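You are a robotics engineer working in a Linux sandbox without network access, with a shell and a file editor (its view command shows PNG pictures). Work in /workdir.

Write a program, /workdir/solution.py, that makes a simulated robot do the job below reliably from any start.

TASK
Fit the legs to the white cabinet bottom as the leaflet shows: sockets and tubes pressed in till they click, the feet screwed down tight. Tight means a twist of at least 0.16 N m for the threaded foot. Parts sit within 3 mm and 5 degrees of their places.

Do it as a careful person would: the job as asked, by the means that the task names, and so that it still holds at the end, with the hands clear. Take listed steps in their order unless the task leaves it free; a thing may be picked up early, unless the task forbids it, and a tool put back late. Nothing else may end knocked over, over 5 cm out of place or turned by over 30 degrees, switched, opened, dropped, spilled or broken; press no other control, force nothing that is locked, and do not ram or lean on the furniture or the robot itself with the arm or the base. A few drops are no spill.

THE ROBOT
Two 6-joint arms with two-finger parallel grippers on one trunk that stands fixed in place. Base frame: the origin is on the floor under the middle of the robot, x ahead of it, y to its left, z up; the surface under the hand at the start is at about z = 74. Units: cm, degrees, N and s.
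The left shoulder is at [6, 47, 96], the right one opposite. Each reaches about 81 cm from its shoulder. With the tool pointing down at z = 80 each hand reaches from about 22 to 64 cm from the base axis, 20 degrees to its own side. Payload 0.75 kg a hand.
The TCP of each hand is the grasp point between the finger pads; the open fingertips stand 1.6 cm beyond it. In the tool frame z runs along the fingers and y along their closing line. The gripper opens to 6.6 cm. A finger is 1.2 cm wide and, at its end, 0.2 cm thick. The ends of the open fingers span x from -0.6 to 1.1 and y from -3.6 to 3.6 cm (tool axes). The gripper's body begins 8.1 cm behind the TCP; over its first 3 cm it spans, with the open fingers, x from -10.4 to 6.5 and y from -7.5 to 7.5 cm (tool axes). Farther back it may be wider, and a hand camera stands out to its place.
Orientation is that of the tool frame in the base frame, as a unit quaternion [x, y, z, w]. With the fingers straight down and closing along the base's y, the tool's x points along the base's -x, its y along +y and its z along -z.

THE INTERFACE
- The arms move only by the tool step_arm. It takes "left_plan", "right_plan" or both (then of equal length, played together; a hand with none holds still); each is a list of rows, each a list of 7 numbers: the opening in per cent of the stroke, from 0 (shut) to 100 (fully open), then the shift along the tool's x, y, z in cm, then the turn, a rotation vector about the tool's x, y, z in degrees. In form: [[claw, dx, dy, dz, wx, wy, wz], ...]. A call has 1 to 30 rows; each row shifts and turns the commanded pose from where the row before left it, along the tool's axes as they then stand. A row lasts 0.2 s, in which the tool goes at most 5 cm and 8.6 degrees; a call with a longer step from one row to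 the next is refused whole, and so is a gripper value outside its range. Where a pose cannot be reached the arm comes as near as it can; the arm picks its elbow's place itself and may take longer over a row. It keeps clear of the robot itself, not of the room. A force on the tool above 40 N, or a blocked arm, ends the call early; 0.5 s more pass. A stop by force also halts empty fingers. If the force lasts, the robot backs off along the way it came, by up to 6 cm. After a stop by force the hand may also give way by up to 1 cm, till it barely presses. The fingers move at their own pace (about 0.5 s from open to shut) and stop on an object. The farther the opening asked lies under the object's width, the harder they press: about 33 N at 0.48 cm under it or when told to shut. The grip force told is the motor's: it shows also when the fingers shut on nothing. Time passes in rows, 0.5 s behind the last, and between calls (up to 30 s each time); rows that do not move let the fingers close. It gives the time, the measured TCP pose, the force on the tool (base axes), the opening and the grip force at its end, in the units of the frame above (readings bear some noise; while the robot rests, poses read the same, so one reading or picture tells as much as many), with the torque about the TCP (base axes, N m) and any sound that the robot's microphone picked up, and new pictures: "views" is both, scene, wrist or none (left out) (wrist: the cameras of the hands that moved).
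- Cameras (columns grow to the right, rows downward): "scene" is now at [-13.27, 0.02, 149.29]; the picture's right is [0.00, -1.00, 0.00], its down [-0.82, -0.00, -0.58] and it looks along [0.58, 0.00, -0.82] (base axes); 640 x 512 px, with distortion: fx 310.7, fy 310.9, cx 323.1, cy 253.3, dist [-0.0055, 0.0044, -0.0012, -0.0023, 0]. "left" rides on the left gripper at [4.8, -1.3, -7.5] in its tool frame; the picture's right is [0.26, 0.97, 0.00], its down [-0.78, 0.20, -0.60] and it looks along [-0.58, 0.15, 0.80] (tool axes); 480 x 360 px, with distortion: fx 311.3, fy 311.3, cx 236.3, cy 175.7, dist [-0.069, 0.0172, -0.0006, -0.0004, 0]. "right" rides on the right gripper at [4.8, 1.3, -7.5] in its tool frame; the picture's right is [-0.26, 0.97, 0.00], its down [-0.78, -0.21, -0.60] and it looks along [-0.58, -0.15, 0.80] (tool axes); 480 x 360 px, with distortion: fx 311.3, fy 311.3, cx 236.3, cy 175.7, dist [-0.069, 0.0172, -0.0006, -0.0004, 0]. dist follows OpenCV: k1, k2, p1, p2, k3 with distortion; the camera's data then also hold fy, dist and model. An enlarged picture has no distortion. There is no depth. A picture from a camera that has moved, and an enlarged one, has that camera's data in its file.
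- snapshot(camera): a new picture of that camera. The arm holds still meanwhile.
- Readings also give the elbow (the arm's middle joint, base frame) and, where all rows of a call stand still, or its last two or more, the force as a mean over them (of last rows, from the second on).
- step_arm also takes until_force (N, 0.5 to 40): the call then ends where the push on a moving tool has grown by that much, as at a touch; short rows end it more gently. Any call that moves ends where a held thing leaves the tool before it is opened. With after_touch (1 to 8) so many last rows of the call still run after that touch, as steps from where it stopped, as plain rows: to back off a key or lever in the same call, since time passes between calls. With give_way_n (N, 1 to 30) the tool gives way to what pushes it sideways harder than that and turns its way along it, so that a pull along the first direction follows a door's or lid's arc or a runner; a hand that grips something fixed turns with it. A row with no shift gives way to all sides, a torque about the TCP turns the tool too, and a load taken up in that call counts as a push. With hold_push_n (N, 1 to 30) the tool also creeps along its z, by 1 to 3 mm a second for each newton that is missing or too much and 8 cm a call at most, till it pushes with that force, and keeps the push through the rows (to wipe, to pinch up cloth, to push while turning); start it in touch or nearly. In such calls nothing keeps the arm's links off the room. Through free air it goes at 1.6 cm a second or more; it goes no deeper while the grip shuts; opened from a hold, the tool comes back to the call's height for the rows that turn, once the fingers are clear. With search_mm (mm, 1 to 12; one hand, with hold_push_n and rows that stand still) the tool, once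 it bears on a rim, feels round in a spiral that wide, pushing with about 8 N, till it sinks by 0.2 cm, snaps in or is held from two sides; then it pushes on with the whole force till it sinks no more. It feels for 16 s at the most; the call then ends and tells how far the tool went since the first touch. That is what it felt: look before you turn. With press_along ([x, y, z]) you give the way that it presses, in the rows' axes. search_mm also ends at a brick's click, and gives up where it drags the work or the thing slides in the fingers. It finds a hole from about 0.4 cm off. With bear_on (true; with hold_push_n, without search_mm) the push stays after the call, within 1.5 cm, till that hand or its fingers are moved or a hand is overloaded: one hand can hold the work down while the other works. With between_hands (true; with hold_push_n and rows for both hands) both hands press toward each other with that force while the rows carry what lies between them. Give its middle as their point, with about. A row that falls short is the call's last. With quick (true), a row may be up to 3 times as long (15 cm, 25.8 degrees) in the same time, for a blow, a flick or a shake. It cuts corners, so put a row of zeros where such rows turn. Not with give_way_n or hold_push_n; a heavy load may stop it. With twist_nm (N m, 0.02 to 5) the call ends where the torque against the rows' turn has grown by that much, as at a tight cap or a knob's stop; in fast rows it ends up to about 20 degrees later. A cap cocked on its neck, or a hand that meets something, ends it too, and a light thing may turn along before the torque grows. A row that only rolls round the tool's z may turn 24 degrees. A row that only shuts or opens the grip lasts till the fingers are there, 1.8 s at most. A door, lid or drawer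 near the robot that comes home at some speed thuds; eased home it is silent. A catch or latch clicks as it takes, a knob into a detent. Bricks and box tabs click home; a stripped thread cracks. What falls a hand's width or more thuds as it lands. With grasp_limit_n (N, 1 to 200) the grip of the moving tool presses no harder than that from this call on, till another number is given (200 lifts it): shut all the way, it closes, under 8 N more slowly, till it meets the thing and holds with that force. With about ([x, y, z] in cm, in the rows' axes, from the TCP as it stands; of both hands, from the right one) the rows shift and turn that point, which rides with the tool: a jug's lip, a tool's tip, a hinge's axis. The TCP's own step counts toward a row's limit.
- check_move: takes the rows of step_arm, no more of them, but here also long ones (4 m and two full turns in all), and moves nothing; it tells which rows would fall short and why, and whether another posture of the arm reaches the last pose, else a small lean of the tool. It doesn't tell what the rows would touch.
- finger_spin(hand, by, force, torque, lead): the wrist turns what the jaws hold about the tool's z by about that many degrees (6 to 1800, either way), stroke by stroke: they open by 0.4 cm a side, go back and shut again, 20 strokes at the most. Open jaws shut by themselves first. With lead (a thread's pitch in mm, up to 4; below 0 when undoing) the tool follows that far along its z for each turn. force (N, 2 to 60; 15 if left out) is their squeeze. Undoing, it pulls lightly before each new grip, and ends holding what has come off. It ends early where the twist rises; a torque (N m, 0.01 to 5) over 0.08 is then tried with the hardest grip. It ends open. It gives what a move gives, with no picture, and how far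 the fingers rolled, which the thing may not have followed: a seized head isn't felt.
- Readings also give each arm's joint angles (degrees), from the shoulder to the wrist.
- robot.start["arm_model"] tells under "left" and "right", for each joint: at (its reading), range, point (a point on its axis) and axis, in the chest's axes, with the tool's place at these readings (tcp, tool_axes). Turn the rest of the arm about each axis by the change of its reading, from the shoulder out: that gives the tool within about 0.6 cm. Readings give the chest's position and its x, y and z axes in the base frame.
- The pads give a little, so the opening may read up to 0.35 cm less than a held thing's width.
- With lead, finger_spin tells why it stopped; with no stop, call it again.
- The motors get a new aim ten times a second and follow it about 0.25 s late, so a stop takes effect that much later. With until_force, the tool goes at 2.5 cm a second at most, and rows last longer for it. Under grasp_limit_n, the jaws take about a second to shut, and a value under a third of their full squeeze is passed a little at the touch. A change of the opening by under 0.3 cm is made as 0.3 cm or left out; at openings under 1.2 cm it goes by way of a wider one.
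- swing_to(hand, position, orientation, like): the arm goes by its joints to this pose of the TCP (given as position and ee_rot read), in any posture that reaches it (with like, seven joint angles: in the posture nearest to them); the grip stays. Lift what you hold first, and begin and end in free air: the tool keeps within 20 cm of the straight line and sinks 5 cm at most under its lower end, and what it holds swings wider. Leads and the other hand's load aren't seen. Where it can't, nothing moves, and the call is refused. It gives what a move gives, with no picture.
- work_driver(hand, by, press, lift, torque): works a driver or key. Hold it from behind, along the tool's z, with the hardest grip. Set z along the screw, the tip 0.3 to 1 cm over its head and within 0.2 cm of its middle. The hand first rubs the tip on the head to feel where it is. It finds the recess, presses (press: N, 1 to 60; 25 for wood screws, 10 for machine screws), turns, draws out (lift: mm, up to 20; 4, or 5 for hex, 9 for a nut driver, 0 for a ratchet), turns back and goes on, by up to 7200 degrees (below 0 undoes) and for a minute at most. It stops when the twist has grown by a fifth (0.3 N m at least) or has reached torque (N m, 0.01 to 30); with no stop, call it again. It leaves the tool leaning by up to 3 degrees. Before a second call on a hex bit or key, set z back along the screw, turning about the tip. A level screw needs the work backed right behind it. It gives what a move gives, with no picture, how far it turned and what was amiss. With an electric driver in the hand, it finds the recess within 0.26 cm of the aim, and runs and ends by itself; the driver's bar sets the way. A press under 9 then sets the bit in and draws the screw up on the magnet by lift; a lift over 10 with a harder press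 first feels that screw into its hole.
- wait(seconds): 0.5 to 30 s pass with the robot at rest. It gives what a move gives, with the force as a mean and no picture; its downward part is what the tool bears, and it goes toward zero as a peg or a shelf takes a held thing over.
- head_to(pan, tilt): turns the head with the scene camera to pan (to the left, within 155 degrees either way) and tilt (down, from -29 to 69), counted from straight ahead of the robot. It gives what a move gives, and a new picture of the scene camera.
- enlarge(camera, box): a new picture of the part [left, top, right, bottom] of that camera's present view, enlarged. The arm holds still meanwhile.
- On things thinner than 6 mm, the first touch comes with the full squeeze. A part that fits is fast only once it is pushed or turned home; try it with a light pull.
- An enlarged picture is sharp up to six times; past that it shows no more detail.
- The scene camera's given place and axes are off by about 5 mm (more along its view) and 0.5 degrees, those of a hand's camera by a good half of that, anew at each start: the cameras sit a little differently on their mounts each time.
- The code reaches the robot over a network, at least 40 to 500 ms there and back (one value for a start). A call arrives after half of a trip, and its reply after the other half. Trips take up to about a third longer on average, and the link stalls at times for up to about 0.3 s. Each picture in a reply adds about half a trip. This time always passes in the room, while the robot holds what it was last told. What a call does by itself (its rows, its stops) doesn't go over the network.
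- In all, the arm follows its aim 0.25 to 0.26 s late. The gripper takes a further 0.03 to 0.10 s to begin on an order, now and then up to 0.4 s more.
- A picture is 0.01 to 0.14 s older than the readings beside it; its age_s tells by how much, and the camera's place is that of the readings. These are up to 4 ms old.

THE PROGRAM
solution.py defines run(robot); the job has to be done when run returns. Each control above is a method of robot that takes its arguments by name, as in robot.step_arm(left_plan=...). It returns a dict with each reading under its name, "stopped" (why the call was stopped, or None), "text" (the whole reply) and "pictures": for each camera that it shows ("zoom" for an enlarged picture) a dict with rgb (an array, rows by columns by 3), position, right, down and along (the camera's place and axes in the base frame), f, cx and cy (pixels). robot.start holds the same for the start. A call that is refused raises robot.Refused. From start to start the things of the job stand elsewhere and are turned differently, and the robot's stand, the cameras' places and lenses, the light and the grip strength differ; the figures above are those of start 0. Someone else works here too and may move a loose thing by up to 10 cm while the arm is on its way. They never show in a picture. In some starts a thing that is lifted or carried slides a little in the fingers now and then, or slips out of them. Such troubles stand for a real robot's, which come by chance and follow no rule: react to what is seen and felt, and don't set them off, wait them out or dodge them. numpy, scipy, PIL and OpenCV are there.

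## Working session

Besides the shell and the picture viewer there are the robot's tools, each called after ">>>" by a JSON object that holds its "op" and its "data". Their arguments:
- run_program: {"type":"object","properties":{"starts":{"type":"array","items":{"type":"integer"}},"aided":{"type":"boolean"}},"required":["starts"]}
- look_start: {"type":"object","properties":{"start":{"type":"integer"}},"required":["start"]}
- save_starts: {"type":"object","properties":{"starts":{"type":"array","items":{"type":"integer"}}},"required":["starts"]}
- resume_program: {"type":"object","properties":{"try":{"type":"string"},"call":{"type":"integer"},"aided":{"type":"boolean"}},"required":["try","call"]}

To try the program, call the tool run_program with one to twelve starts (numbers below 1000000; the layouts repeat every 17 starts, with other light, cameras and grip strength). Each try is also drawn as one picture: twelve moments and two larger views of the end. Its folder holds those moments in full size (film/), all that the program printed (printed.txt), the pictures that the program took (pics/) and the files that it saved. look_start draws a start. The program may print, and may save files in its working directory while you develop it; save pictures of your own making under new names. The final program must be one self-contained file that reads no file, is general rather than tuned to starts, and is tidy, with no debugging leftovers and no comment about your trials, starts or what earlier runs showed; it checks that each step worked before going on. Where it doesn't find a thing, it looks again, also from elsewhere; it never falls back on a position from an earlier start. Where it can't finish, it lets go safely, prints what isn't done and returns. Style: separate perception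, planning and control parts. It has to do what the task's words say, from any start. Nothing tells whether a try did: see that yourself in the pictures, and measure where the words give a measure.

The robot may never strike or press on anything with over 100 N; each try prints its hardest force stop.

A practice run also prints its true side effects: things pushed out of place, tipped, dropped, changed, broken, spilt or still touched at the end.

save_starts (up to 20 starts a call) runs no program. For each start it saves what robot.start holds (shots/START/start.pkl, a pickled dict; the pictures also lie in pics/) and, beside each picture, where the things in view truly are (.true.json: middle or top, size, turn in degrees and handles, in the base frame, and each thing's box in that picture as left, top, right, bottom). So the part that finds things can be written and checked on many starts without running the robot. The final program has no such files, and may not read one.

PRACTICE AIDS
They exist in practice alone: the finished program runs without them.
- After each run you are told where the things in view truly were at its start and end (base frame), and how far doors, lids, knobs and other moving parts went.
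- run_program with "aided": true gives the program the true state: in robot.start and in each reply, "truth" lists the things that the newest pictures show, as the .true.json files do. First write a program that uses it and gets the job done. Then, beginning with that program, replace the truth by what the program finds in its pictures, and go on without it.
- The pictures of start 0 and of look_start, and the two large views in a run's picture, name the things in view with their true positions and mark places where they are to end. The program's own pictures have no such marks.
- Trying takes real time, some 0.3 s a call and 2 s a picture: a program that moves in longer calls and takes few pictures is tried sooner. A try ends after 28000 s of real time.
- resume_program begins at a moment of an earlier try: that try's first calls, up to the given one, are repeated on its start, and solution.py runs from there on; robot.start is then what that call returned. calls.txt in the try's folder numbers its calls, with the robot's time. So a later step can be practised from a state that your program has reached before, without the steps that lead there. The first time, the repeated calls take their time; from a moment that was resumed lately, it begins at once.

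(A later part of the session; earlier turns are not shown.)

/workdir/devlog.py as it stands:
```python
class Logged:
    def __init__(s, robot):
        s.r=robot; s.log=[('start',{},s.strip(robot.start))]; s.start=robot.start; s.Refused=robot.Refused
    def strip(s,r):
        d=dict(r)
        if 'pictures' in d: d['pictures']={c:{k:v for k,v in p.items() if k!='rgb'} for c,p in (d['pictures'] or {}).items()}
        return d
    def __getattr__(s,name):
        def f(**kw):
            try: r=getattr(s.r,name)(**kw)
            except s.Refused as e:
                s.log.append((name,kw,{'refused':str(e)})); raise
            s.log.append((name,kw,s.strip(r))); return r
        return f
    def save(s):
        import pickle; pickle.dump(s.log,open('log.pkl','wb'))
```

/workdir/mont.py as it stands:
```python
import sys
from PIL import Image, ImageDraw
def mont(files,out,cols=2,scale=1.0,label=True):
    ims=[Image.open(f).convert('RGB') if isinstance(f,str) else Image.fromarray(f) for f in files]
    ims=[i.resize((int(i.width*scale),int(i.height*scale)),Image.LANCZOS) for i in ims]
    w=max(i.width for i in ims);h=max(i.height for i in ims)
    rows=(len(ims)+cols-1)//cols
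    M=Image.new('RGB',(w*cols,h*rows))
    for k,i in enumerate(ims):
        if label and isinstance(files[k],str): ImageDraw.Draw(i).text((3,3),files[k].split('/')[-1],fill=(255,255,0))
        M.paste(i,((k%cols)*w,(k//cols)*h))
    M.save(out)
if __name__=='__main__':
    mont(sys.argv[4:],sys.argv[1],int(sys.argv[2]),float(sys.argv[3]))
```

```bash
cd /workdir; P=runs/005_start0/pics; python3 mont.py v/a.png 2 1 $P/05[2346]_left.png;  python3 mont.py v/b.png 2 1 $P/059_zoom.png $P/06[146]_zoom.png
cat > kin.py <<'E'
import numpy as np
from scipy.spatial.transform import Rotation as Ro
J6=[0,1,3,4,5,6]
class Chain:
    def __init__(s,m,chest=(0,0,96)):
        s.at=np.array(m['at'])[J6]; s.pt=np.array(m['point'])[J6]+chest; ax=np.array(m['axis'])[J6]; s.ax=ax/np.linalg.norm(ax,axis=1)[:,None]
        s.p=np.array(m['tcp'])+chest; s.R=Ro.from_matrix(np.array(m['tool_axes']).T).as_matrix()
    def fk(s,q,jac=False):
        R=np.eye(3);t=np.zeros(3);A=[];P=[]
        for i in range(6):
            A.append(R@s.ax[i]);P.append(R@s.pt[i]+t)
            r=Ro.from_rotvec(s.ax[i]*np.radians(q[i]-s.at[i])).as_matrix()
            t=t+R@(s.pt[i]-r@s.pt[i]);R=R@r
        p=R@s.p+t
        if not jac: return p,R@s.R
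        A=np.array(A);P=np.array(P)
        return p,R@s.R,np.vstack([np.cross(A,p-P).T,A.T])
    def ik(s,p,R,q):
        q=np.array(q,float)
        for _ in range(30):
            a,b,J=s.fk(q,True)
            e=np.r_[p-a,Ro.from_matrix(R@b.T).as_rotvec()]
            q+=np.degrees(np.linalg.solve(J,e))
            if np.abs(e).max()<1e-7:break
        return q
E
cat > an1.py <<'E'
import pickle,numpy as np
from kin import *
np.set_printoptions(precision=2,suppress=True,linewidth=200)
L=pickle.load(open('runs/005_start0/log.pkl','rb'))
C=Chain(L[0][2]['arm_model']['left'])
p=R=None
for name,kw,r in L[1:]:
    if name=='swing_to' and kw['hand']=='left': p=np.array(kw['position'],float);R=Ro.from_quat(kw['orientation']).as_matrix()
    elif name=='step_arm':
        for row in kw['left_plan']:
            p=p+R@np.array(row[1:4]);R=R@Ro.from_rotvec(row[4:],degrees=True).as_matrix()
    if p is None or 'left_position' not in r: continue
    q=np.array(r['left_joint angles'])[J6]
    a,b,J=C.fk(q,True)
    qc=C.ik(p,R,q)
    J[:3]/=100
    tau=J.T@np.r_[r['left_force'],r['left_wrist_torque']]
    print(name[:4],q,'cmd-q',qc-q,'tau',tau,'fkerr',a-r['left_position'])
E
python3 an1.py
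```

```text
swin [47.2 52.4 34.5  0.  94.  47.1] cmd-q [-0.08  0.04 -1.54  0.03  0.63 -0.03] tau [-0.31  2.85  4.84 -0.1   4.15  0.02] fkerr [0.02 0.02 0.04]
step [47.2 52.7 34.1  0.  94.2 47.1] cmd-q [-0.08 -0.26 -1.14  0.03  0.43 -0.03] tau [0.51 2.57 4.55 0.21 3.97 0.03] fkerr [ 0.02  0.03 -0.04]
step [47.2 52.7 34.1  0.  94.2 47.1] cmd-q [-0.08 -0.26 -1.14  0.03  0.43 -0.03] tau [0.02 2.86 4.53 0.06 3.78 0.05] fkerr [ 0.01  0.03 -0.05]
step [47.2 52.7 34.   0.  94.2 47.1] cmd-q [-0.08 -0.26 -1.04  0.03  0.43 -0.03] tau [-0.24  2.04  3.94 -0.05  3.58  0.  ] fkerr [ 0.02  0.01 -0.  ]
step [47.2 52.7 34.1  0.  94.2 47.1] cmd-q [-0.01 -0.6  -0.49  0.03  0.12  0.05] tau [ 0.2  -0.72 -0.1   0.11  0.38 -0.  ] fkerr [-0.    0.02 -0.04]
step [47.2 52.6 34.6  0.  93.9 47.1] cmd-q [ 0.07 -0.83 -0.36  0.03  0.12  0.12] tau [-0.08 -1.79 -2.1  -0.01 -1.38  0.03] fkerr [ 0.01 -0.01 -0.01]
step [47.3 52.6 35.2  0.  93.6 47.1] cmd-q [ 0.04 -1.15 -0.35  0.03  0.13  0.19] tau [-0.59 -2.04 -2.69 -0.2  -1.95 -0.02] fkerr [-0.   -0.05 -0.  ]
step [47.3 52.5 35.7  0.  93.4 47.1] cmd-q [ 0.11 -1.36 -0.26  0.03  0.05  0.27] tau [ 0.08 -2.38 -3.26  0.03 -2.4  -0.02] fkerr [-0.02 -0.05  0.05]
step [47.4 52.5 36.4  0.  93.1 47.2] cmd-q [ 0.09 -1.66 -0.38  0.03  0.07  0.24] tau [-0.39 -2.15 -3.47 -0.12 -2.74 -0.01] fkerr [-0.02  0.   -0.04]
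step [48.1 51.2 41.1  0.  90.8 47.9] cmd-q [ 0.14 -3.1   0.09  0.03 -0.06  0.29] tau [ 0.16 -1.55 -4.98  0.04 -4.65 -0.02] fkerr [ 0.03 -0.03 -0.03]
step [48.1 51.1 41.2  0.  90.8 47.9] cmd-q [ 0.06 -2.74 -0.49  0.03  0.16  0.21] tau [-0.17 -0.11 -2.1  -0.08 -2.32 -0.03] fkerr [ 0.03 -0.01 -0.  ]
step [48.1 51.1 41.1  0.  90.9 47.9] cmd-q [-0.01 -2.49 -0.87  0.03  0.29  0.14] tau [0.06 2.79 2.04 0.03 0.52 0.02] fkerr [ 0.01 -0.01 -0.  ]
step [48.1 51.1 41.1  0.  90.9 47.9] cmd-q [-0.09 -2.23 -1.36  0.03  0.52  0.06] tau [0.13 2.2  1.52 0.11 0.32 0.03] fkerr [ 0.   -0.   -0.05]
step [48.  51.1 40.4  0.  91.2 47.9] cmd-q [-0.06 -1.96 -1.16  0.03  0.45 -0.01] tau [ 0.25  2.65  2.48  0.11  1.13 -0.01] fkerr [0.03 0.   0.01]
step [48.  51.1 39.6  0.  91.6 47.9] cmd-q [-0.14 -1.69 -0.87  0.03  0.29 -0.09] tau [ 0.08  2.76  2.99  0.04  1.7  -0.04] fkerr [0.03 0.01 0.05]
step [47.2 52.6 34.4  0.  94.  47.1] cmd-q [-0.08 -0.16 -1.44  0.03  0.63 -0.03] tau [-0.2   2.44  4.6  -0.03  4.1   0.03] fkerr [ 0.01  0.02 -0.03]
step [47.2 52.6 34.2  0.  94.1 47. ] cmd-q [-0.15 -0.52 -0.54  0.03  0.2   0.01] tau [ 0.34 -1.92 -1.41  0.13 -0.44 -0.  ] fkerr [0.   0.   0.05]
step [47.  52.6 34.2  0.  94.1 46.9] cmd-q [-0.02 -0.88  0.13  0.03 -0.12  0.04] tau [ 0.11 -1.19 -1.03  0.09 -0.48  0.03] fkerr [0.08 0.01 0.06]
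step [47.  52.6 35.4  0.  93.6 46.9] cmd-q [-0.09 -1.22 -0.41  0.03  0.06 -0.03] tau [ 0.56 -2.38 -3.16  0.24 -2.3  -0.  ] fkerr [ 0.03  0.02 -0.03]
step [47.  52.6 35.5  0.  93.6 46.9] cmd-q [-0.15 -1.55  0.13  0.03 -0.24 -0.1 ] tau [-0.07 -2.62 -3.14  0.01 -2.11  0.04] fkerr [ 0.02  0.03 -0.05]
step [46.9 52.5 35.9  0.  93.3 46.8] cmd-q [-0.12 -1.78  0.35  0.03 -0.23 -0.07] tau [ 0.5  -2.81 -3.72  0.22 -2.67  0.03] fkerr [ 0.04 -0.01  0.06]
step [46.3 50.6 42.2  0.  90.4 46.1] cmd-q [-0.22 -2.79 -0.46  0.03  0.08 -0.07] tau [ 0.26 -2.14 -5.14  0.09 -4.41 -0.  ] fkerr [-0.02  0.01 -0.07]
step [46.3 50.5 42.3  0.  90.3 46.1] cmd-q [-0.15 -2.43 -1.06  0.03  0.42  0.  ] tau [ 0.27  0.76 -1.08  0.09 -1.68  0.02] fkerr [-0.   -0.02 -0.03]
step [46.3 50.5 42.   0.  90.5 46.1] cmd-q [-0.08 -2.15 -1.27  0.03  0.46  0.07] tau [ 0.04  3.07  2.31  0.02  0.66 -0.02] fkerr [ 0.01 -0.03 -0.01]
step [46.3 50.5 41.6  0.  90.6 46.1] cmd-q [-0.01 -1.88 -1.39  0.03  0.6   0.14] tau [-0.31  2.32  2.28 -0.07  1.1  -0.04] fkerr [-0.02 -0.03 -0.02]
step [46.3 50.5 41.2  0.  90.9 46.1] cmd-q [ 0.06 -1.59 -1.52  0.03  0.55  0.21] tau [ 0.2   2.83  2.95  0.09  1.55 -0.01] fkerr [-0.03 -0.02 -0.03]
step [46.3 50.5 40.2  0.  91.3 46.1] cmd-q [ 0.13 -1.31 -1.06  0.03  0.4   0.28] tau [-0.04  2.6   3.4  -0.01  2.24  0.  ] fkerr [ 0.01 -0.03  0.03]
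step [46.9 52.8 33.8  0.  94.4 46.8] cmd-q [ 0.22 -0.36 -0.84  0.03  0.23  0.27] tau [-0.07  2.78  4.77 -0.05  4.14  0.  ] fkerr [ 0.05  0.05 -0.01]
step [47.  52.8 33.7  0.  94.5 46.8] cmd-q [ 0.12 -0.4  -0.47  0.03 -0.1   0.27] tau [0.21 0.85 1.87 0.09 1.88 0.  ] fkerr [-0.01  0.02  0.05]
step [47.  52.8 34.4  0.  93.7 46.8] cmd-q [ 0.12 -0.44 -0.91  0.03  0.48  0.27] tau [-0.82 -2.52 -2.35 -0.27 -1.22 -0.01] fkerr [ 0.01 -0.04 -0.02]
step [47.  52.8 34.5  0.  93.7 46.8] cmd-q [ 0.12 -0.47 -0.75  0.03  0.25  0.27] tau [-0.08 -1.95 -1.93 -0.04 -1.06 -0.01] fkerr [-0.01 -0.01 -0.04]
step [47.  52.8 34.8  0.  93.5 46.8] cmd-q [ 0.12 -0.5  -0.8   0.03  0.23  0.27] tau [-0.21 -2.14 -2.19 -0.08 -1.26 -0.02] fkerr [-0.    0.02 -0.06]
step [47.  52.8 34.8  0.  93.4 46.8] cmd-q [ 0.12 -0.53 -0.55  0.03  0.11  0.27] tau [-0.45 -1.67 -1.78 -0.17 -1.05 -0.  ] fkerr [ 0.03 -0.01 -0.03]
step [47.  52.6 37.4  0.  91.2 46.8] cmd-q [ 0.12 -0.53 -0.87  0.03  0.23  0.27] tau [-0.37 -2.06 -2.51 -0.12 -1.64 -0.02] fkerr [0.03 0.01 0.01]
step [47.  52.6 37.5  0.  91.1 46.8] cmd-q [ 0.12 -0.52 -1.18  0.03  0.53  0.27] tau [-0.28 -2.14 -2.45 -0.12 -1.52 -0.05] fkerr [ 0.05 -0.01  0.01]
step [47.  52.7 37.4  0.  91.3 46.8] cmd-q [ 0.12 -0.6  -1.3   0.03  0.53  0.27] tau [-0.27  1.9   3.38 -0.07  2.77 -0.04] fkerr [ 0.05  0.01 -0.04]
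step [47.  52.7 37.4  0.  91.4 46.9] cmd-q [ 0.12 -0.59 -1.51  0.03  0.63  0.17] tau [-0.64  1.71  3.03 -0.24  2.48 -0.06] fkerr [ 0.04  0.02 -0.05]
step [47.  52.7 37.3  0.  91.5 46.9] cmd-q [ 0.12 -0.57 -1.64  0.03  0.74  0.17] tau [-0.63  1.82  2.92 -0.23  2.29 -0.05] fkerr [ 0.06  0.02 -0.  ]
step [47.1 52.7 36.9  0.  91.9 46.9] cmd-q [ 0.02 -0.55 -1.46  0.03  0.55  0.17] tau [ 0.36  2.74  4.14  0.12  3.19 -0.04] fkerr [-0.03 -0.04  0.06]
step [47.1 52.9 35.   0.  93.7 46.9] cmd-q [ 0.02 -0.46 -2.04  0.03  0.93  0.17] tau [0.32 2.75 4.1  0.09 3.24 0.  ] fkerr [-0.01 -0.04 -0.02]
wait [47.  52.9 34.7  0.  93.9 46.9] cmd-q [ 0.12 -0.46 -1.74  0.03  0.73  0.17] tau [-0.21  2.28  3.3  -0.05  2.57  0.04] fkerr [ 0.03  0.03 -0.  ]
step [47.  52.9 34.7  0.  93.9 46.9] cmd-q [ 0.12 -0.46 -1.74  0.03  0.73  0.17] tau [0.1  2.07 3.14 0.04 2.5  0.01] fkerr [ 0.03  0.03 -0.01]
step [47.  52.9 34.5  0.  94.  46.9] cmd-q [ 0.12 -0.46 -1.54  0.03  0.63  0.17] tau [0.17 2.51 3.91 0.08 3.19 0.01] fkerr [0.05 0.01 0.05]
step [47.  53.  34.4  0.  94.2 46.9] cmd-q [ 0.12 -0.56 -1.44  0.03  0.43  0.17] tau [ 0.04  2.72  4.05  0.04  3.24 -0.02] fkerr [ 0.03  0.02 -0.06]
step [47.  53.  34.3  0.  94.2 46.9] cmd-q [ 0.12 -0.56 -1.34  0.03  0.43  0.17] tau [ 0.21  2.57  3.53  0.13  2.71 -0.01] fkerr [ 0.04  0.01 -0.01]
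step [47.  53.1 33.5  0.  94.9 46.9] cmd-q [ 0.12 -0.66 -0.54  0.03 -0.27  0.17] tau [-0.44  2.14  3.51 -0.11  2.98 -0.01] fkerr [ 0.04  0.01 -0.03]
swin [ 47.   53.1  33.5  -0.1  94.6 -42.4] cmd-q [ 0.12 -0.65 -0.55  0.07  0.04 -0.53] tau [0.18 2.79 4.65 0.1  4.01 0.03] fkerr [ 0.04  0.01 -0.02]
swin [ 54.6  14.4 102.7 -63.8  48.4  93.2] cmd-q [ 0.13 -2.51  0.39 -0.55 -0.55  0.24] tau [ 1.39  0.87 -2.74 -0.6  -1.81  0.03] fkerr [ 0.01  0.01 -0.  ]
step [ 54.7  14.  103.2 -64.1  47.9   4.1] cmd-q [ 0.03 -2.11 -0.12 -0.31 -0.   -0.62] tau [ 1.26  0.89 -2.31 -0.48 -1.54  0.02] fkerr [-0.01 -0.01  0.02]
```

View /workdir/v/a.png

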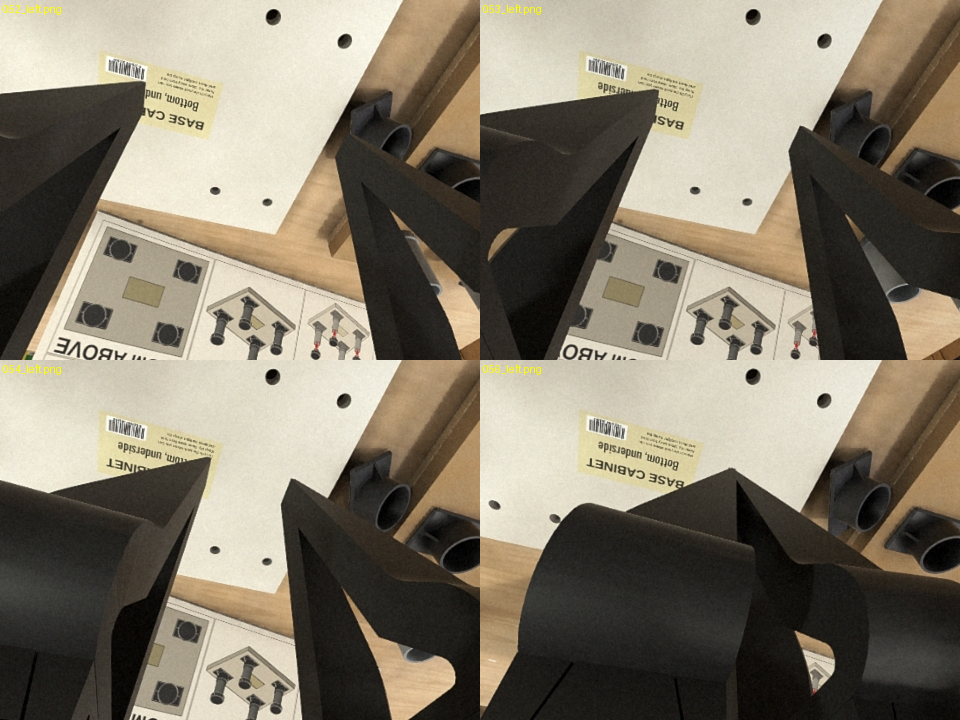

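View /workdir/v/b.png

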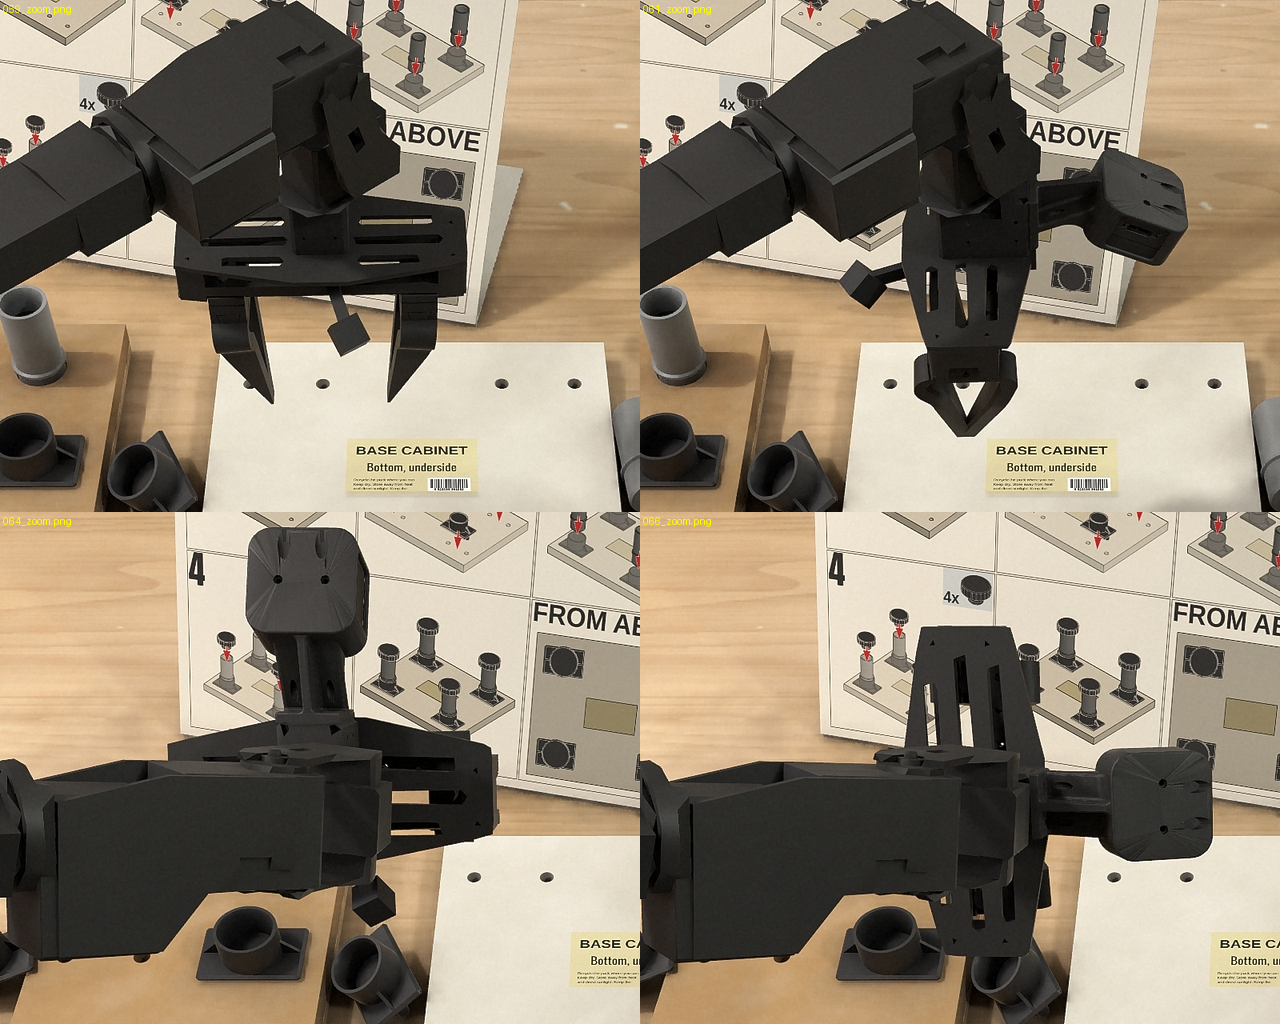

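```bash
cd /workdir; cat > an2.py <<'E'
import cv2,json,numpy as np
np.set_printoptions(precision=3,suppress=True,linewidth=200)
im=cv2.imread('runs/003_start0/pics/010_zoom.png')[...,::-1].astype(np.float32)
c=json.load(open('runs/003_start0/pics/010_zoom.json'))
g=im[...,2]
from scipy.ndimage import map_coordinates as mc, gaussian_filter
def edge(p0,p1,w=5):
    p0=np.array(p0,float);p1=np.array(p1,float);d=(p1-p0)/np.linalg.norm(p1-p0);n=np.array([-d[1],d[0]]);P=[]
    for t in np.linspace(.1,.9,60):
        p=p0+t*(p1-p0);s=np.arange(-w,w,.1);v=mc(g,[(p[1]+s*n[1]),(p[0]+s*n[0])],order=3);k=np.argmax(np.abs(np.gradient(v)));P.append(p+s[k]*n)
    vx,vy,x,y=cv2.fitLine(np.float32(P),cv2.DIST_HUBER,0,.01,.01).ravel();return np.cross([x,y,1],[x+vx,y+vy,1])
C=[(88,102),(534,102),(565,412),(54,412)]
Ls=[edge(C[i],C[(i+1)%4]) for i in range(4)]
C=np.array([np.cross(Ls[i-1],Ls[i]) for i in range(4)]);C=C[:,:2]/C[:,2:]
print(C)
H=cv2.getPerspectiveTransform(np.float32(C),np.float32([[-14,12],[14,12],[14,-12],[-14,-12]]))
for u,v in [(121,149),(206,149),(414,149),(499,149),(102,350),(195,350),(424,350),(517,350)]:
    sub=cv2.resize(g[v-15:v+15,u-15:u+15],None,fx=8,fy=8,interpolation=cv2.INTER_CUBIC)
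    m=(sub<0.62*np.median(sub)).astype(np.uint8);cs=max(cv2.findContours(m,0,1)[0],key=len)[:,0].astype(np.float32)
    cs=(cs+.5)/8-.5+[u-15,v-15];w=cv2.perspectiveTransform(cs[None].astype(np.float32),H)[0]
    print(cv2.fitEllipse(w*100))
print(cv2.perspectiveTransform(np.float32([[[235,213],[386,213],[388,280],[233,280]]]),H))
for p in C:
    d=np.array(c['along'])+(p[0]-c['cx'])/c['f']*np.array(c['right'])+(p[1]-c['cy'])/c['f']*np.array(c['down'])
    print(np.array(c['position'])+d*(75.8-c['position'][2])/d[2])
E
python3 an2.py
cat devlog.py kin.py > solution.py; cat >> solution.py <<'E'
import numpy as np, json, time
DOWN=Ro.from_quat([0,1,0,0])
def run(robot):
    robot=Logged(robot)
    try: go(robot)
    finally: robot.save()
def go(robot):
    def view(h,P,yaw,tilt,dist,ws=(60,)):
        R=Ro.from_euler('z',yaw,degrees=True)*Ro.from_euler('y',tilt,degrees=True)*DOWN
        p=np.array(P)-R.apply([0,0,dist])
        try: r=robot.swing_to(hand=h,position=p.tolist(),orientation=R.as_quat().tolist())
        except robot.Refused as e: print('refused',P,yaw,tilt); return
        r=robot.snapshot(camera=h); c=r['pictures'][h]
        for w in ws:
            d=np.array(P)-c['position']
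            u=c['cx']+c['f']*(d@c['right'])/(d@c['along']); v=c['cy']+c['f']*(d@c['down'])/(d@c['along'])
            v=max(v,w*.75)
            robot.enlarge(camera=h,box=[int(u-w),int(v-w*.75),int(u+w),int(v+w*.75)])
    view('left',[50.5,25.9,78],0,0,12,(110,))
    view('left',[50.5,25.9,78],90,0,12,(110,))
    view('left',[49.6,17.8,76],0,0,14,(110,))
    view('left',[59.5,26.5,80],0,0,12,(110,))
    view('left',[50.4,44.4,76.6],-70,0,14,(110,))
    robot.swing_to(hand='left',position=[25,50,105],orientation=[0,1,0,0])
    view('right',[52,-16,76],90,0,14,(110,))
    view('right',[59.4,-24.8,82],0,0,10,(110,))
    view('right',[46.9,-42.9,76],90,-20,12,(110,))
E
```

```text
[[ 87.968 101.399]
 [533.514 100.399]
 [566.363 411.4  ]
 [ 52.963 411.4  ]]
((-1159.542724609375, 782.352294921875), (96.7275390625, 97.60430145263672), 65.30242919921875)
((-639.4266357421875, 781.6414794921875), (96.4236068725586, 97.35904693603516), 103.1136703491211)
((640.6854248046875, 779.6602172851562), (96.39662170410156, 96.75916290283203), 90.50203704833984)
((1160.134521484375, 778.929931640625), (96.19964599609375, 96.71733856201172), 27.105085372924805)
((-1160.1121826171875, -779.3128051757812), (98.10472869873047, 98.94429016113281), 38.96265411376953)
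((-639.38232421875, -779.4290771484375), (97.42914581298828, 98.9541244506836), 32.5434684753418)
((641.0289916992188, -779.833251953125), (97.77352905273438, 98.15099334716797), 16.884456634521484)
((1160.319580078125, -780.1008911132812), (96.78858947753906, 98.1594009399414), 2.074929714202881)
[[[-4.467  2.545]
  [ 4.527  2.527]
  [ 4.521 -2.669]
  [-4.433 -2.658]]]
[64.107 14.289 75.8  ]
[ 64.292 -13.881  75.8  ]
[ 40.008 -13.872  75.8  ]
[39.913 14.262 75.8  ]
```

>>> {"op": "run_program", "data": {"starts": [0]}}

```text
start 0: the program ran to its end; ended at 20 s after 25 calls; force stops 0; side effects: none; picture: runs/006_start0/film.png
truly, at the start (base frame, cm): drilled cabinet bottom middle [51.0, 0.0, 74.9], turned -90.0 degrees; leg socket middle [50.4, 44.4, 76.6], turned -75.0 degrees; leg socket middle [50.5, 25.9, 77.4], turned -90.0 degrees; leg socket middle [63.3, 44.5, 76.0], turned -16.0 degrees; leg socket middle [49.6, 17.8, 75.8], turned 26.0 degrees; leg tube middle [59.5, 35.5, 78.9], turned -90.0 degrees; leg tube middle [59.4, -24.8, 78.9], turned -88.0 degrees; leg tube middle [59.5, 26.5, 78.9], turned -90.0 degrees; leg tube middle [52.0, -16.0, 75.8], turned 93.0 degrees; threaded foot middle [50.4, -24.5, 76.6], turned -88.0 degrees; threaded foot middle [46.9, -42.9, 75.5], turned 140.0 degrees; threaded foot middle [41.9, -24.8, 76.6], turned -88.0 degrees; threaded foot middle [55.4, -42.3, 75.5], turned 112.0 degrees; foot board middle [51.1, -29.6, 75.3], turned -88.0 degrees; socket board middle [51.0, 31.0, 75.3], turned -90.0 degrees
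truly, at the end (base frame, cm): drilled cabinet bottom middle [51.0, 0.0, 74.9], turned -90.0 degrees; leg socket middle [50.4, 44.4, 76.6], turned -75.0 degrees; leg socket middle [50.5, 25.9, 77.4], turned -90.0 degrees; leg socket middle [63.3, 44.5, 76.0], turned -16.0 degrees; leg socket middle [49.6, 17.8, 75.8], turned 26.0 degrees; leg tube middle [59.5, 35.5, 78.9], turned -90.0 degrees; leg tube middle [59.4, -24.8, 78.9], turned -88.0 degrees; leg tube middle [59.5, 26.5, 78.9], turned -90.0 degrees; leg tube middle [52.0, -16.0, 75.8], turned 93.0 degrees; threaded foot middle [50.4, -24.5, 76.6], turned -88.0 degrees; threaded foot middle [46.9, -42.9, 75.5], turned 140.0 degrees; threaded foot middle [41.9, -24.8, 76.6], turned -88.0 degrees; threaded foot middle [55.4, -42.3, 75.5], turned 112.0 degrees; foot board middle [51.1, -29.6, 75.3], turned -88.0 degrees; socket board middle [51.0, 31.0, 75.3], turned -90.0 degrees
```

```bash
cd /workdir; R=$(ls -d runs/*start0 | tail -1); cat $R/printed.txt | cut -c1-600; python3 mont.py v/a.png 3 1 $R/pics/*zoom.png
```

```text
(no output)
```

View /workdir/v/a.png

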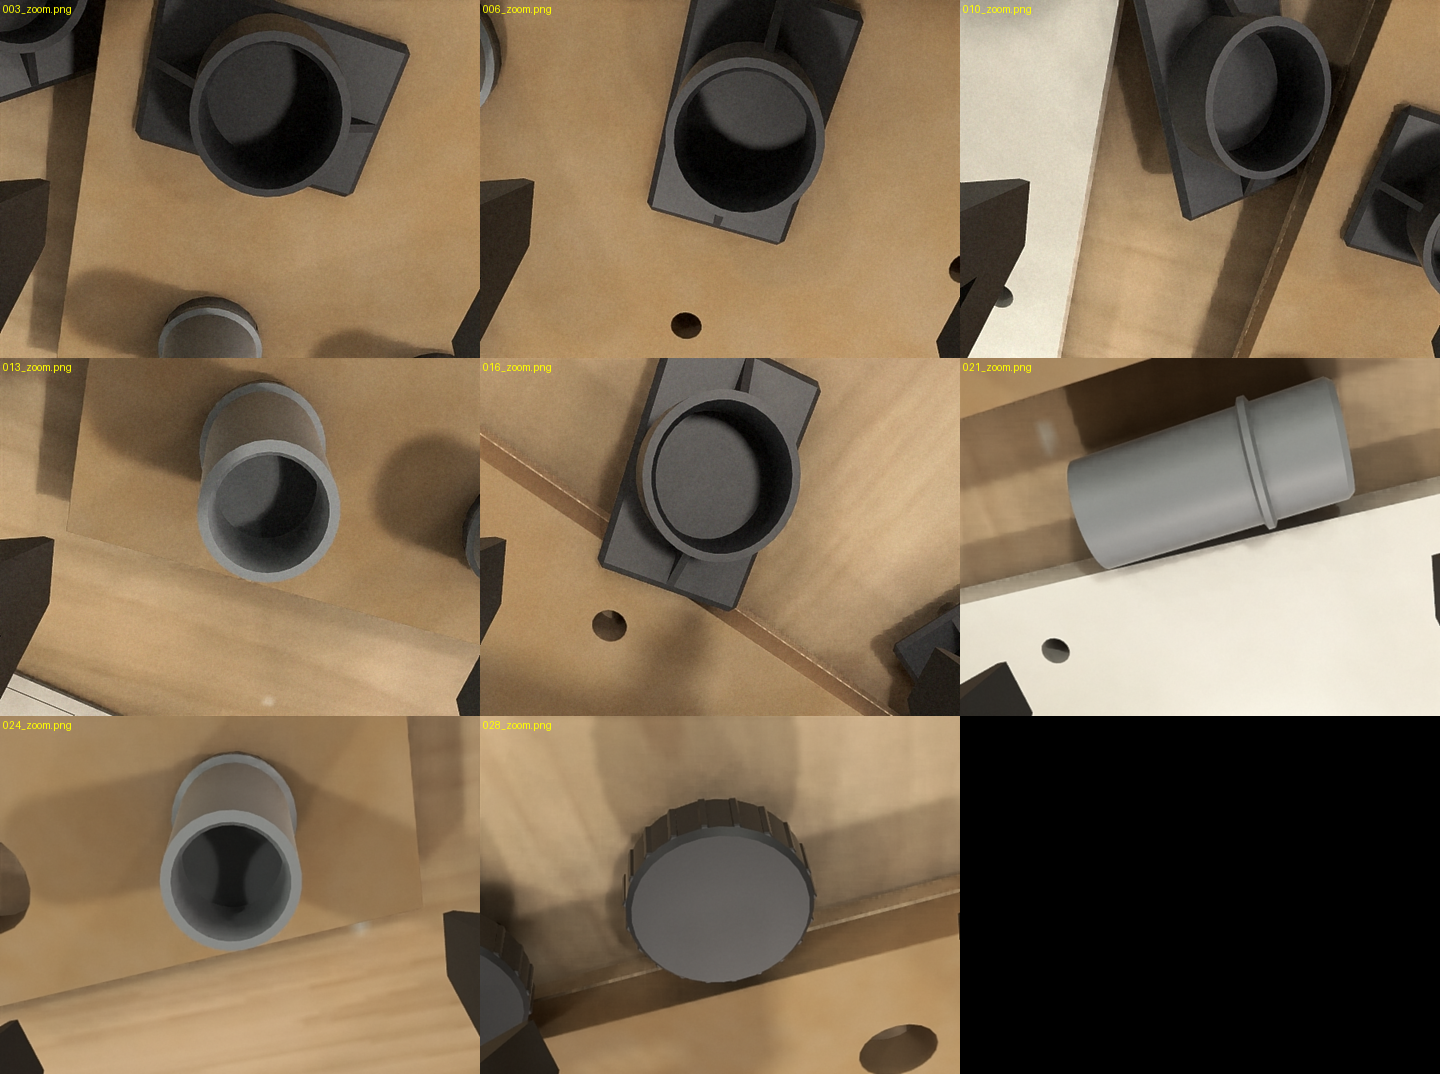

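```bash
cd /workdir; mkdir -p src; cat > src/00_base.py <<'E'
import itertools
from dataclasses import dataclass, field

import cv2
import numpy as np
from scipy.ndimage import gaussian_filter1d
from scipy.optimize import least_squares
from scipy.spatial.transform import Rotation

# ======================================================================================
# Geometry
# ======================================================================================

UP = np.array([0.0, 0.0, 1.0])


def unit(v):
    v = np.asarray(v, float)
    return v / np.maximum(np.linalg.norm(v, axis=-1, keepdims=True), 1e-12)


def pose(R=None, p=None):
    T = np.eye(4)
    if R is not None:
        T[:3, :3] = R
    if p is not None:
        T[:3, 3] = p
    return T


def shift(x, y=None, z=None):
    return pose(p=x if y is None else (x, y, z))


def turn(axis, degrees):
    """Rotation(s) about the x, y or z axis as 4 x 4 matrices."""
    a = np.radians(np.asarray(degrees, float))
    i, j = {"x": (1, 2), "y": (2, 0), "z": (0, 1)}[axis]
    T = np.broadcast_to(np.eye(4), a.shape + (4, 4)).copy()
    T[..., i, i] = T[..., j, j] = np.cos(a)
    T[..., j, i], T[..., i, j] = np.sin(a), -np.sin(a)
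    return T


def inverse(T):
    out = np.zeros_like(T)
    out[..., :3, :3] = np.swapaxes(T[..., :3, :3], -1, -2)
    out[..., :3, 3] = -np.einsum("...ij,...j->...i", out[..., :3, :3], T[..., :3, 3])
    out[..., 3, 3] = 1
    return out


def apply(T, points):
    points = np.asarray(points, float)
    if T.ndim == 2:
        return points @ T[:3, :3].T + T[:3, 3]
    return points @ np.swapaxes(T[..., :3, :3], -1, -2) + T[..., None, :3, 3]


def spin(rotvec):
    """Rotation matrix of a rotation vector in degrees."""
    return cv2.Rodrigues(np.radians(np.asarray(rotvec, float)))[0]


def rotvec_of(R):
    return Rotation.from_matrix(R[..., :3, :3]).as_rotvec(degrees=True)


def nudge(T, d):
    """T shifted by d[:3] and turned about its own origin by d[3:], both in the outer axes."""
    return pose(spin(d[3:6]) @ T[:3, :3], T[:3, 3] + d[:3])


def offset(A, B):
    """The nudge that takes A to B."""
    return np.r_[B[:3, 3] - A[:3, 3], rotvec_of(B[:3, :3] @ A[:3, :3].T)]


def angle(a, b):
    return np.degrees(np.arccos(np.clip(np.sum(unit(a) * unit(b), axis=-1), -1, 1)))


def wrap(degrees, period=360.0):
    return (degrees + period / 2) % period - period / 2


def heading(v):
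    return np.degrees(np.arctan2(v[..., 1], v[..., 0]))


def length(v):
    return np.linalg.norm(v, axis=-1)


class Kinematics:
    """Closed-form kinematics of one arm, with the link sizes that the robot reports."""

    def __init__(self, model, chest):
        six = [0, 1, 3, 4, 5, 6]
        points, at = np.array(model["point"])[six], np.array(model["at"])[six]
        self.side = float(np.sign(model["axis"][0][2]))
        self.shoulder = points[1] + chest
        self.upper = length(points[2] - points[1])
        self.fore = length(points[4] - points[2])
        self.hand = length(np.array(model["tcp"]) - points[4])
        upper = points[2] - points[1]
        outward = upper[0] * np.cos(np.radians(at[0])) + upper[1] * np.sin(np.radians(self.side * at[0]))
        self.crook = np.degrees(np.arctan2(outward, upper[2])) - at[1]
        self.low, self.high = np.array(model["range"])[six].T

    def frames(self, q):
        """Frames after each joint, and last the tool's."""
        q = np.moveaxis(np.asarray(q, float), -1, 0)
        waist = shift(self.shoulder) @ turn("z", self.side * q[0])
        upper = waist @ turn("y", q[1] + self.crook)
        fore = upper @ shift(0, 0, self.upper) @ turn("y", q[2] - self.crook)
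        roll = fore @ turn("z", self.side * q[3])
        wrist = roll @ shift(0, 0, self.fore) @ turn("y", q[4])
        hand = wrist @ turn("z", self.side * q[5])
        return waist, upper, fore, roll, wrist, hand, hand @ shift(0, 0, self.hand)

    def tool(self, q):
        return self.frames(q)[-1]

    def axes(self, q):
        frames = self.frames(q)
        signs = (self.side, 1, 1, self.side, 1, self.side)
        axes = np.array([s * F[:3, k] for F, k, s in zip(frames, (2, 1, 1, 2, 1, 2), signs)])
        return axes, np.array([F[:3, 3] for F in frames[:6]]), frames

    def jacobian(self, q, point=None):
        """Shift (cm) of the point and turn (radians) of the tool for a radian of each joint."""
        axes, origins, frames = self.axes(q)
        point = frames[-1][:3, 3] if point is None else point
        return np.vstack([np.cross(axes, point - origins).T, axes.T])

    def joints(self, T):
        """Elbow-up joint angles for tool poses; not a number where they are out of reach."""
        wrist = T[..., :3, 3] - self.hand * T[..., :3, 2] - self.shoulder
        out, span = length(wrist[..., :2]), length(wrist)
        with np.errstate(invalid="ignore"):
            bend = np.arccos((span ** 2 - self.upper ** 2 - self.fore ** 2) / (2 * self.upper * self.fore))
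        lean = np.arctan2(out, wrist[..., 2]) - np.arctan2(self.fore * np.sin(bend),
                                                           self.upper + self.fore * np.cos(bend))
        yaw = heading(wrist)
        M = inverse(turn("z", yaw) @ turn("y", np.degrees(lean + bend))) @ T
        q = [self.side * yaw, np.degrees(lean) - self.crook, np.degrees(bend) + self.crook,
             self.side * np.degrees(np.arctan2(M[..., 1, 2], M[..., 0, 2])),
             np.degrees(np.arccos(np.clip(M[..., 2, 2], -1, 1))),
             self.side * np.degrees(np.arctan2(M[..., 2, 1], -M[..., 2, 0]))]
        return np.stack(q, axis=-1)

E
cat > t.py <<'E'
exec(open('src/00_base.py').read())
import pickle
for s in (0,5,9):
  d=pickle.load(open(f'shots/{s}/start.pkl','rb'))
  for h in ('left','right'):
    K=Kinematics(d['arm_model'][h],np.array([0,0,96.]))
    q=np.array(d['arm_model'][h]['at'])[[0,1,3,4,5,6]]
    T=K.tool(q); print(K.upper,K.fore,K.hand,K.crook,T[:3,3]-d[h+'_position'],(K.joints(T)-q).round(3),rotvec_of(T[:3,:3]@np.array(d['arm_model'][h]['tool_axes'])).round(2))
E
python3 t.py
cat src/00_base.py devlog.py > solution.py; cat >> solution.py <<'E'
import time
def run(robot):
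    robot=Logged(robot); t0=time.time()
    try: go(robot)
    finally: robot.save(); print(time.time()-t0)
def zoom(robot,p,P,w):
    d=np.array(P)-p['position']
    u=p['cx']+p['f']*(d@p['right'])/(d@p['along']); v=p['cy']+p['f']*(d@p['down'])/(d@p['along'])
    return robot.enlarge(camera='scene',box=[int(u-w),int(v-w*.8),int(u+w),int(v+w*.8)])
def go(robot):
    rng=np.random.default_rng(int(robot.start['left_position'][0]*100)+int(robot.start['pictures']['scene']['f']*10))
    robot.swing_to(hand='left',position=[15,72,105],orientation=[0,1,0,0])
    robot.swing_to(hand='right',position=[15,-72,105],orientation=[0,1,0,0])
    r=robot.head_to(pan=0,tilt=48); p=r['pictures']['scene']
    C={t['name']:np.array(t['centre']) for t in r['truth']}
    for n in ('drilled cabinet bottom','socket board','foot board'): zoom(robot,p,C[n],62)
    for h,b,y in (('left','socket board',72),('right','foot board',-72)):
        K=Kinematics(robot.start['arm_model'][h],np.array([0,0,96.]))
        c=robot.start['pictures'][h]
        Tc=inverse(pose(Rotation.from_quat(robot.start[h+'_ee_rot']).as_matrix(),robot.start[h+'_position']))@pose(np.array([c['right'],c['down'],c['along']]).T,c['position'])
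        ray=Tc[:3,:3]@unit([0,-.3,1])
        n=0
        while n<30:
            tgt=C['drilled cabinet bottom' if n<18 else b]+np.r_[rng.uniform(-4,4,2),1]
            az=heading(tgt-K.shoulder)
            R=turn('z',az+(rng.uniform(-60,60) if n%4 else rng.uniform(-180,180)))@turn('y',-rng.uniform(0,50)*(n%3>0))@turn('y',180)@turn('z',rng.uniform(-170,170))
            T=R.copy(); T[:3,3]=tgt-R[:3,:3]@(Tc[:3,3]+ray*rng.uniform(26,40))
            q=K.joints(T)
            if not(np.all(q>K.low+5) and np.all(q<K.high-5)) or q[2]<20 or q[4]<20 or T[2,3]<92 or T[0,3]>58 or abs(q[3])>100: continue
            if apply(T,[[-11,0,-9],[7,0,-8],[0,8,-8],[0,-8,-8]])[:,2].min()<92: continue
            try: robot.swing_to(hand=h,position=T[:3,3].tolist(),orientation=Rotation.from_matrix(T[:3,:3]).as_quat().tolist(),like=np.insert(q,2,0).tolist())
            except robot.Refused as e: print(e); continue
            n+=1
            robot.step_arm(**{h+'_plan':[[100,*rng.normal(0,.7,3),*rng.normal(0,1.5,3)]]*2+[[100,0,0,0,0,0,0]]*2},views='wrist')
        robot.swing_to(hand=h,position=[15,y,105],orientation=[0,1,0,0])
E
```

```text
30.585494928151807 29.998714972478403 19.971464643335498 11.226533199133126 [ 0.00536428 -0.00744766 -0.00842813] [ 0.  0. -0.  0.  0.  0.] [ 0.    0.05 -0.05]
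30.580873107221777 29.999408327498728 19.971364500203784 11.226679760347352 [-0.01610416 -0.03877813  0.0097019 ] [-0.  0.  0.  0. -0. -0.] [0.   0.04 0.05]
30.586091610403574 29.994376139536563 19.973434857329874 11.22788924409865 [-0.00555158 -0.02854441 -0.00367326] [ 0.  0. -0. -0.  0.  0.] [-0.01  0.05 -0.05]
30.5874238862968 30.006082716675966 19.98114611327388 11.21208695754042 [-0.00596457 -0.0071977  -0.00105873] [ 0.  0.  0. -0. -0. -0.] [-0.01  0.05  0.05]
30.580931967485885 29.999593330577003 19.971987883032575 11.224480676443253 [-0.00688665  0.00659917  0.00318306] [ 0.  0. -0.  0.  0.  0.] [ 0.01  0.05 -0.05]
30.58886889049675 30.000336664777617 19.980993468794285 11.232761522890693 [-0.01959509 -0.01210645  0.0128988 ] [-0.  0.  0. -0. -0. -0.] [0.   0.04 0.05]
```

>>> {"op": "run_program", "data": {"starts": [0,17,14], "aided": true}}

```text
start 0: the program crashed; ended at 8 s after 4 calls; force stops 0; side effects: none; picture: runs/007_start0/film.png
truly, at the start (base frame, cm): drilled cabinet bottom middle [51.0, 0.0, 74.9], turned -90.0 degrees; leg socket middle [50.4, 44.4, 76.6], turned -75.0 degrees; leg socket middle [50.5, 25.9, 77.4], turned -90.0 degrees; leg socket middle [63.3, 44.5, 76.0], turned -16.0 degrees; leg socket middle [49.6, 17.8, 75.8], turned 26.0 degrees; leg tube middle [59.5, 35.5, 78.9], turned -90.0 degrees; leg tube middle [59.4, -24.8, 78.9], turned -88.0 degrees; leg tube middle [59.5, 26.5, 78.9], turned -90.0 degrees; leg tube middle [52.0, -16.0, 75.8], turned 93.0 degrees; threaded foot middle [50.4, -24.5, 76.6], turned -88.0 degrees; threaded foot middle [46.9, -42.9, 75.5], turned 140.0 degrees; threaded foot middle [41.9, -24.8, 76.6], turned -88.0 degrees; threaded foot middle [55.4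, -42.3, 75.5], turned 112.0 degrees; foot board middle [51.1, -29.6, 75.3], turned -88.0 degrees; socket board middle [51.0, 31.0, 75.3], turned -90.0 degrees
truly, at the end (base frame, cm): drilled cabinet bottom middle [51.0, 0.0, 74.9], turned -90.0 degrees; leg socket middle [50.4, 44.4, 76.6], turned -75.0 degrees; leg socket middle [50.5, 25.9, 77.4], turned -90.0 degrees; leg socket middle [63.3, 44.5, 76.0], turned -16.0 degrees; leg socket middle [49.6, 17.8, 75.8], turned 26.0 degrees; leg tube middle [59.5, 35.5, 78.9], turned -90.0 degrees; leg tube middle [59.4, -24.8, 78.9], turned -88.0 degrees; leg tube middle [59.5, 26.5, 78.9], turned -90.0 degrees; leg tube middle [52.0, -16.0, 75.8], turned 93.0 degrees; threaded foot middle [50.4, -24.5, 76.6], turned -88.0 degrees; threaded foot middle [46.9, -42.9, 75.5], turned 140.0 degrees; threaded foot middle [41.9, -24.8, 76.6], turned -88.0 degrees; threaded foot middle [55.4, -42.3, 75.5], turned 112.0 degrees
8.280201435089111
Traceback (most recent call last):
  File "solution.py", line 172, in run
    try: go(robot)
         ~~^^^^^^^
  File "solution.py", line 184, in go
    for n in ('drilled cabinet bottom','socket board','foot board'): zoom(robot,p,C[n],62)
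                                                                                  ~^^^
KeyError: 'socket board'

start 17: the program crashed; ended at 8 s after 4 calls; force stops 0; side effects: none; picture: runs/007_start17/film.png
truly, at the start (base frame, cm): drilled cabinet bottom middle [51.0, 0.0, 74.9], turned -90.0 degrees; leg socket middle [50.4, 44.3, 76.6], turned -75.0 degrees; leg socket middle [50.5, 25.9, 77.4], turned -90.0 degrees; leg socket middle [63.3, 44.5, 76.0], turned -16.0 degrees; leg socket middle [49.6, 17.8, 75.8], turned 26.0 degrees; leg tube middle [59.5, 35.5, 78.9], turned -90.0 degrees; leg tube middle [59.4, -24.9, 78.9], turned -88.0 degrees; leg tube middle [59.5, 26.5, 78.9], turned -90.0 degrees; leg tube middle [51.9, -16.0, 75.8], turned 93.0 degrees; threaded foot middle [50.4, -24.6, 76.6], turned -88.0 degrees; threaded foot middle [46.9, -42.9, 75.5], turned 140.0 degrees; threaded foot middle [41.9, -24.8, 76.6], turned -88.0 degrees; threaded foot middle [55.4, -42.3, 75.5], turned 112.0 degrees; foot board middle [51.1, -29.6, 75.3], turned -88.0 degrees; socket board middle [51.0, 31.0, 75.3], turned -90.0 degrees
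truly, at the end (base frame, cm): drilled cabinet bottom middle [51.0, 0.0, 74.9], turned -90.0 degrees; leg socket middle [50.4, 44.3, 76.6], turned -75.0 degrees; leg socket middle [50.5, 25.9, 77.4], turned -90.0 degrees; leg socket middle [63.3, 44.5, 76.0], turned -16.0 degrees; leg socket middle [49.6, 17.8, 75.8], turned 26.0 degrees; leg tube middle [59.5, 35.5, 78.9], turned -90.0 degrees; leg tube middle [59.4, -24.9, 78.9], turned -88.0 degrees; leg tube middle [59.5, 26.5, 78.9], turned -90.0 degrees; leg tube middle [51.9, -16.0, 75.8], turned 93.0 degrees; threaded foot middle [50.4, -24.6, 76.6], turned -88.0 degrees; threaded foot middle [46.9, -42.9, 75.5], turned 140.0 degrees; threaded foot middle [41.9, -24.8, 76.6], turned -88.0 degrees; threaded foot middle [55.4, -42.3, 75.5], turned 112.0 degrees
8.191307544708252
Traceback (most recent call last):
  File "solution.py", line 172, in run
    try: go(robot)
         ~~^^^^^^^
  File "solution.py", line 184, in go
    for n in ('drilled cabinet bottom','socket board','foot board'): zoom(robot,p,C[n],62)
                                                                                  ~^^^
KeyError: 'socket board'

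start 14: the program crashed; ended at 8 s after 4 calls; force stops 0; side effects: none; picture: runs/007_start14/film.png
truly, at the start (base frame, cm): drilled cabinet bottom middle [46.0, -5.0, 74.9], turned -90.0 degrees; leg socket middle [45.5, 31.1, 77.4], turned -90.0 degrees; leg socket middle [55.5, 12.3, 75.8], turned 162.0 degrees; leg socket middle [30.7, 37.0, 75.8], turned -103.0 degrees; leg socket middle [30.7, 13.4, 75.8], turned -75.0 degrees; leg tube middle [55.5, 38.9, 75.8], turned -14.0 degrees; leg tube middle [36.5, -23.5, 75.8], turned 174.0 degrees; leg tube middle [45.3, 12.8, 75.8], turned 176.0 degrees; leg tube middle [54.5, -40.5, 78.9], turned -90.0 degrees; threaded foot middle [47.3, -23.3, 75.8], turned -156.0 degrees; threaded foot middle [35.2, -49.1, 75.5], turned -90.0 degrees; threaded foot middle [46.7, -48.5, 75.5], turned -56.0 degrees; threaded foot middle [58.1, -48.7, 75.8], turned -134.0 degrees; foot board middle [46.0, -36.0, 75.3], turned -90.0 degrees; socket board middle [46.0, 26.0, 75.3], turned -90.0 degrees
truly, at the end (base frame, cm): drilled cabinet bottom middle [46.0, -5.0, 74.9], turned -90.0 degrees; leg socket middle [45.5, 31.1, 77.4], turned -90.0 degrees; leg socket middle [55.5, 12.3, 75.8], turned 162.0 degrees; leg socket middle [30.7, 37.0, 75.8], turned -103.0 degrees; leg socket middle [30.7, 13.4, 75.8], turned -75.0 degrees; leg tube middle [55.5, 38.9, 75.8], turned -14.0 degrees; leg tube middle [36.5, -23.5, 75.8], turned 174.0 degrees; leg tube middle [45.3, 12.8, 75.8], turned 176.0 degrees; leg tube middle [54.5, -40.5, 78.9], turned -90.0 degrees; threaded foot middle [47.3, -23.3, 75.8], turned -156.0 degrees; threaded foot middle [35.2, -49.1, 75.5], turned -90.0 degrees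; threaded foot middle [46.7, -48.5, 75.5], turned -56.0 degrees; threaded foot middle [58.1, -48.7, 75.8], turned -134.0 degrees
7.5290751457214355
Traceback (most recent call last):
  File "solution.py", line 172, in run
    try: go(robot)
         ~~^^^^^^^
  File "solution.py", line 184, in go
    for n in ('drilled cabinet bottom','socket board','foot board'): zoom(robot,p,C[n],62)
                                                                                  ~^^^
KeyError: 'socket board'
```

```bash
cd /workdir; sed -i "s/for t in r\['truth'\]}/for t in robot.start['truth']}/" solution.py
```

```text
(no output)
```

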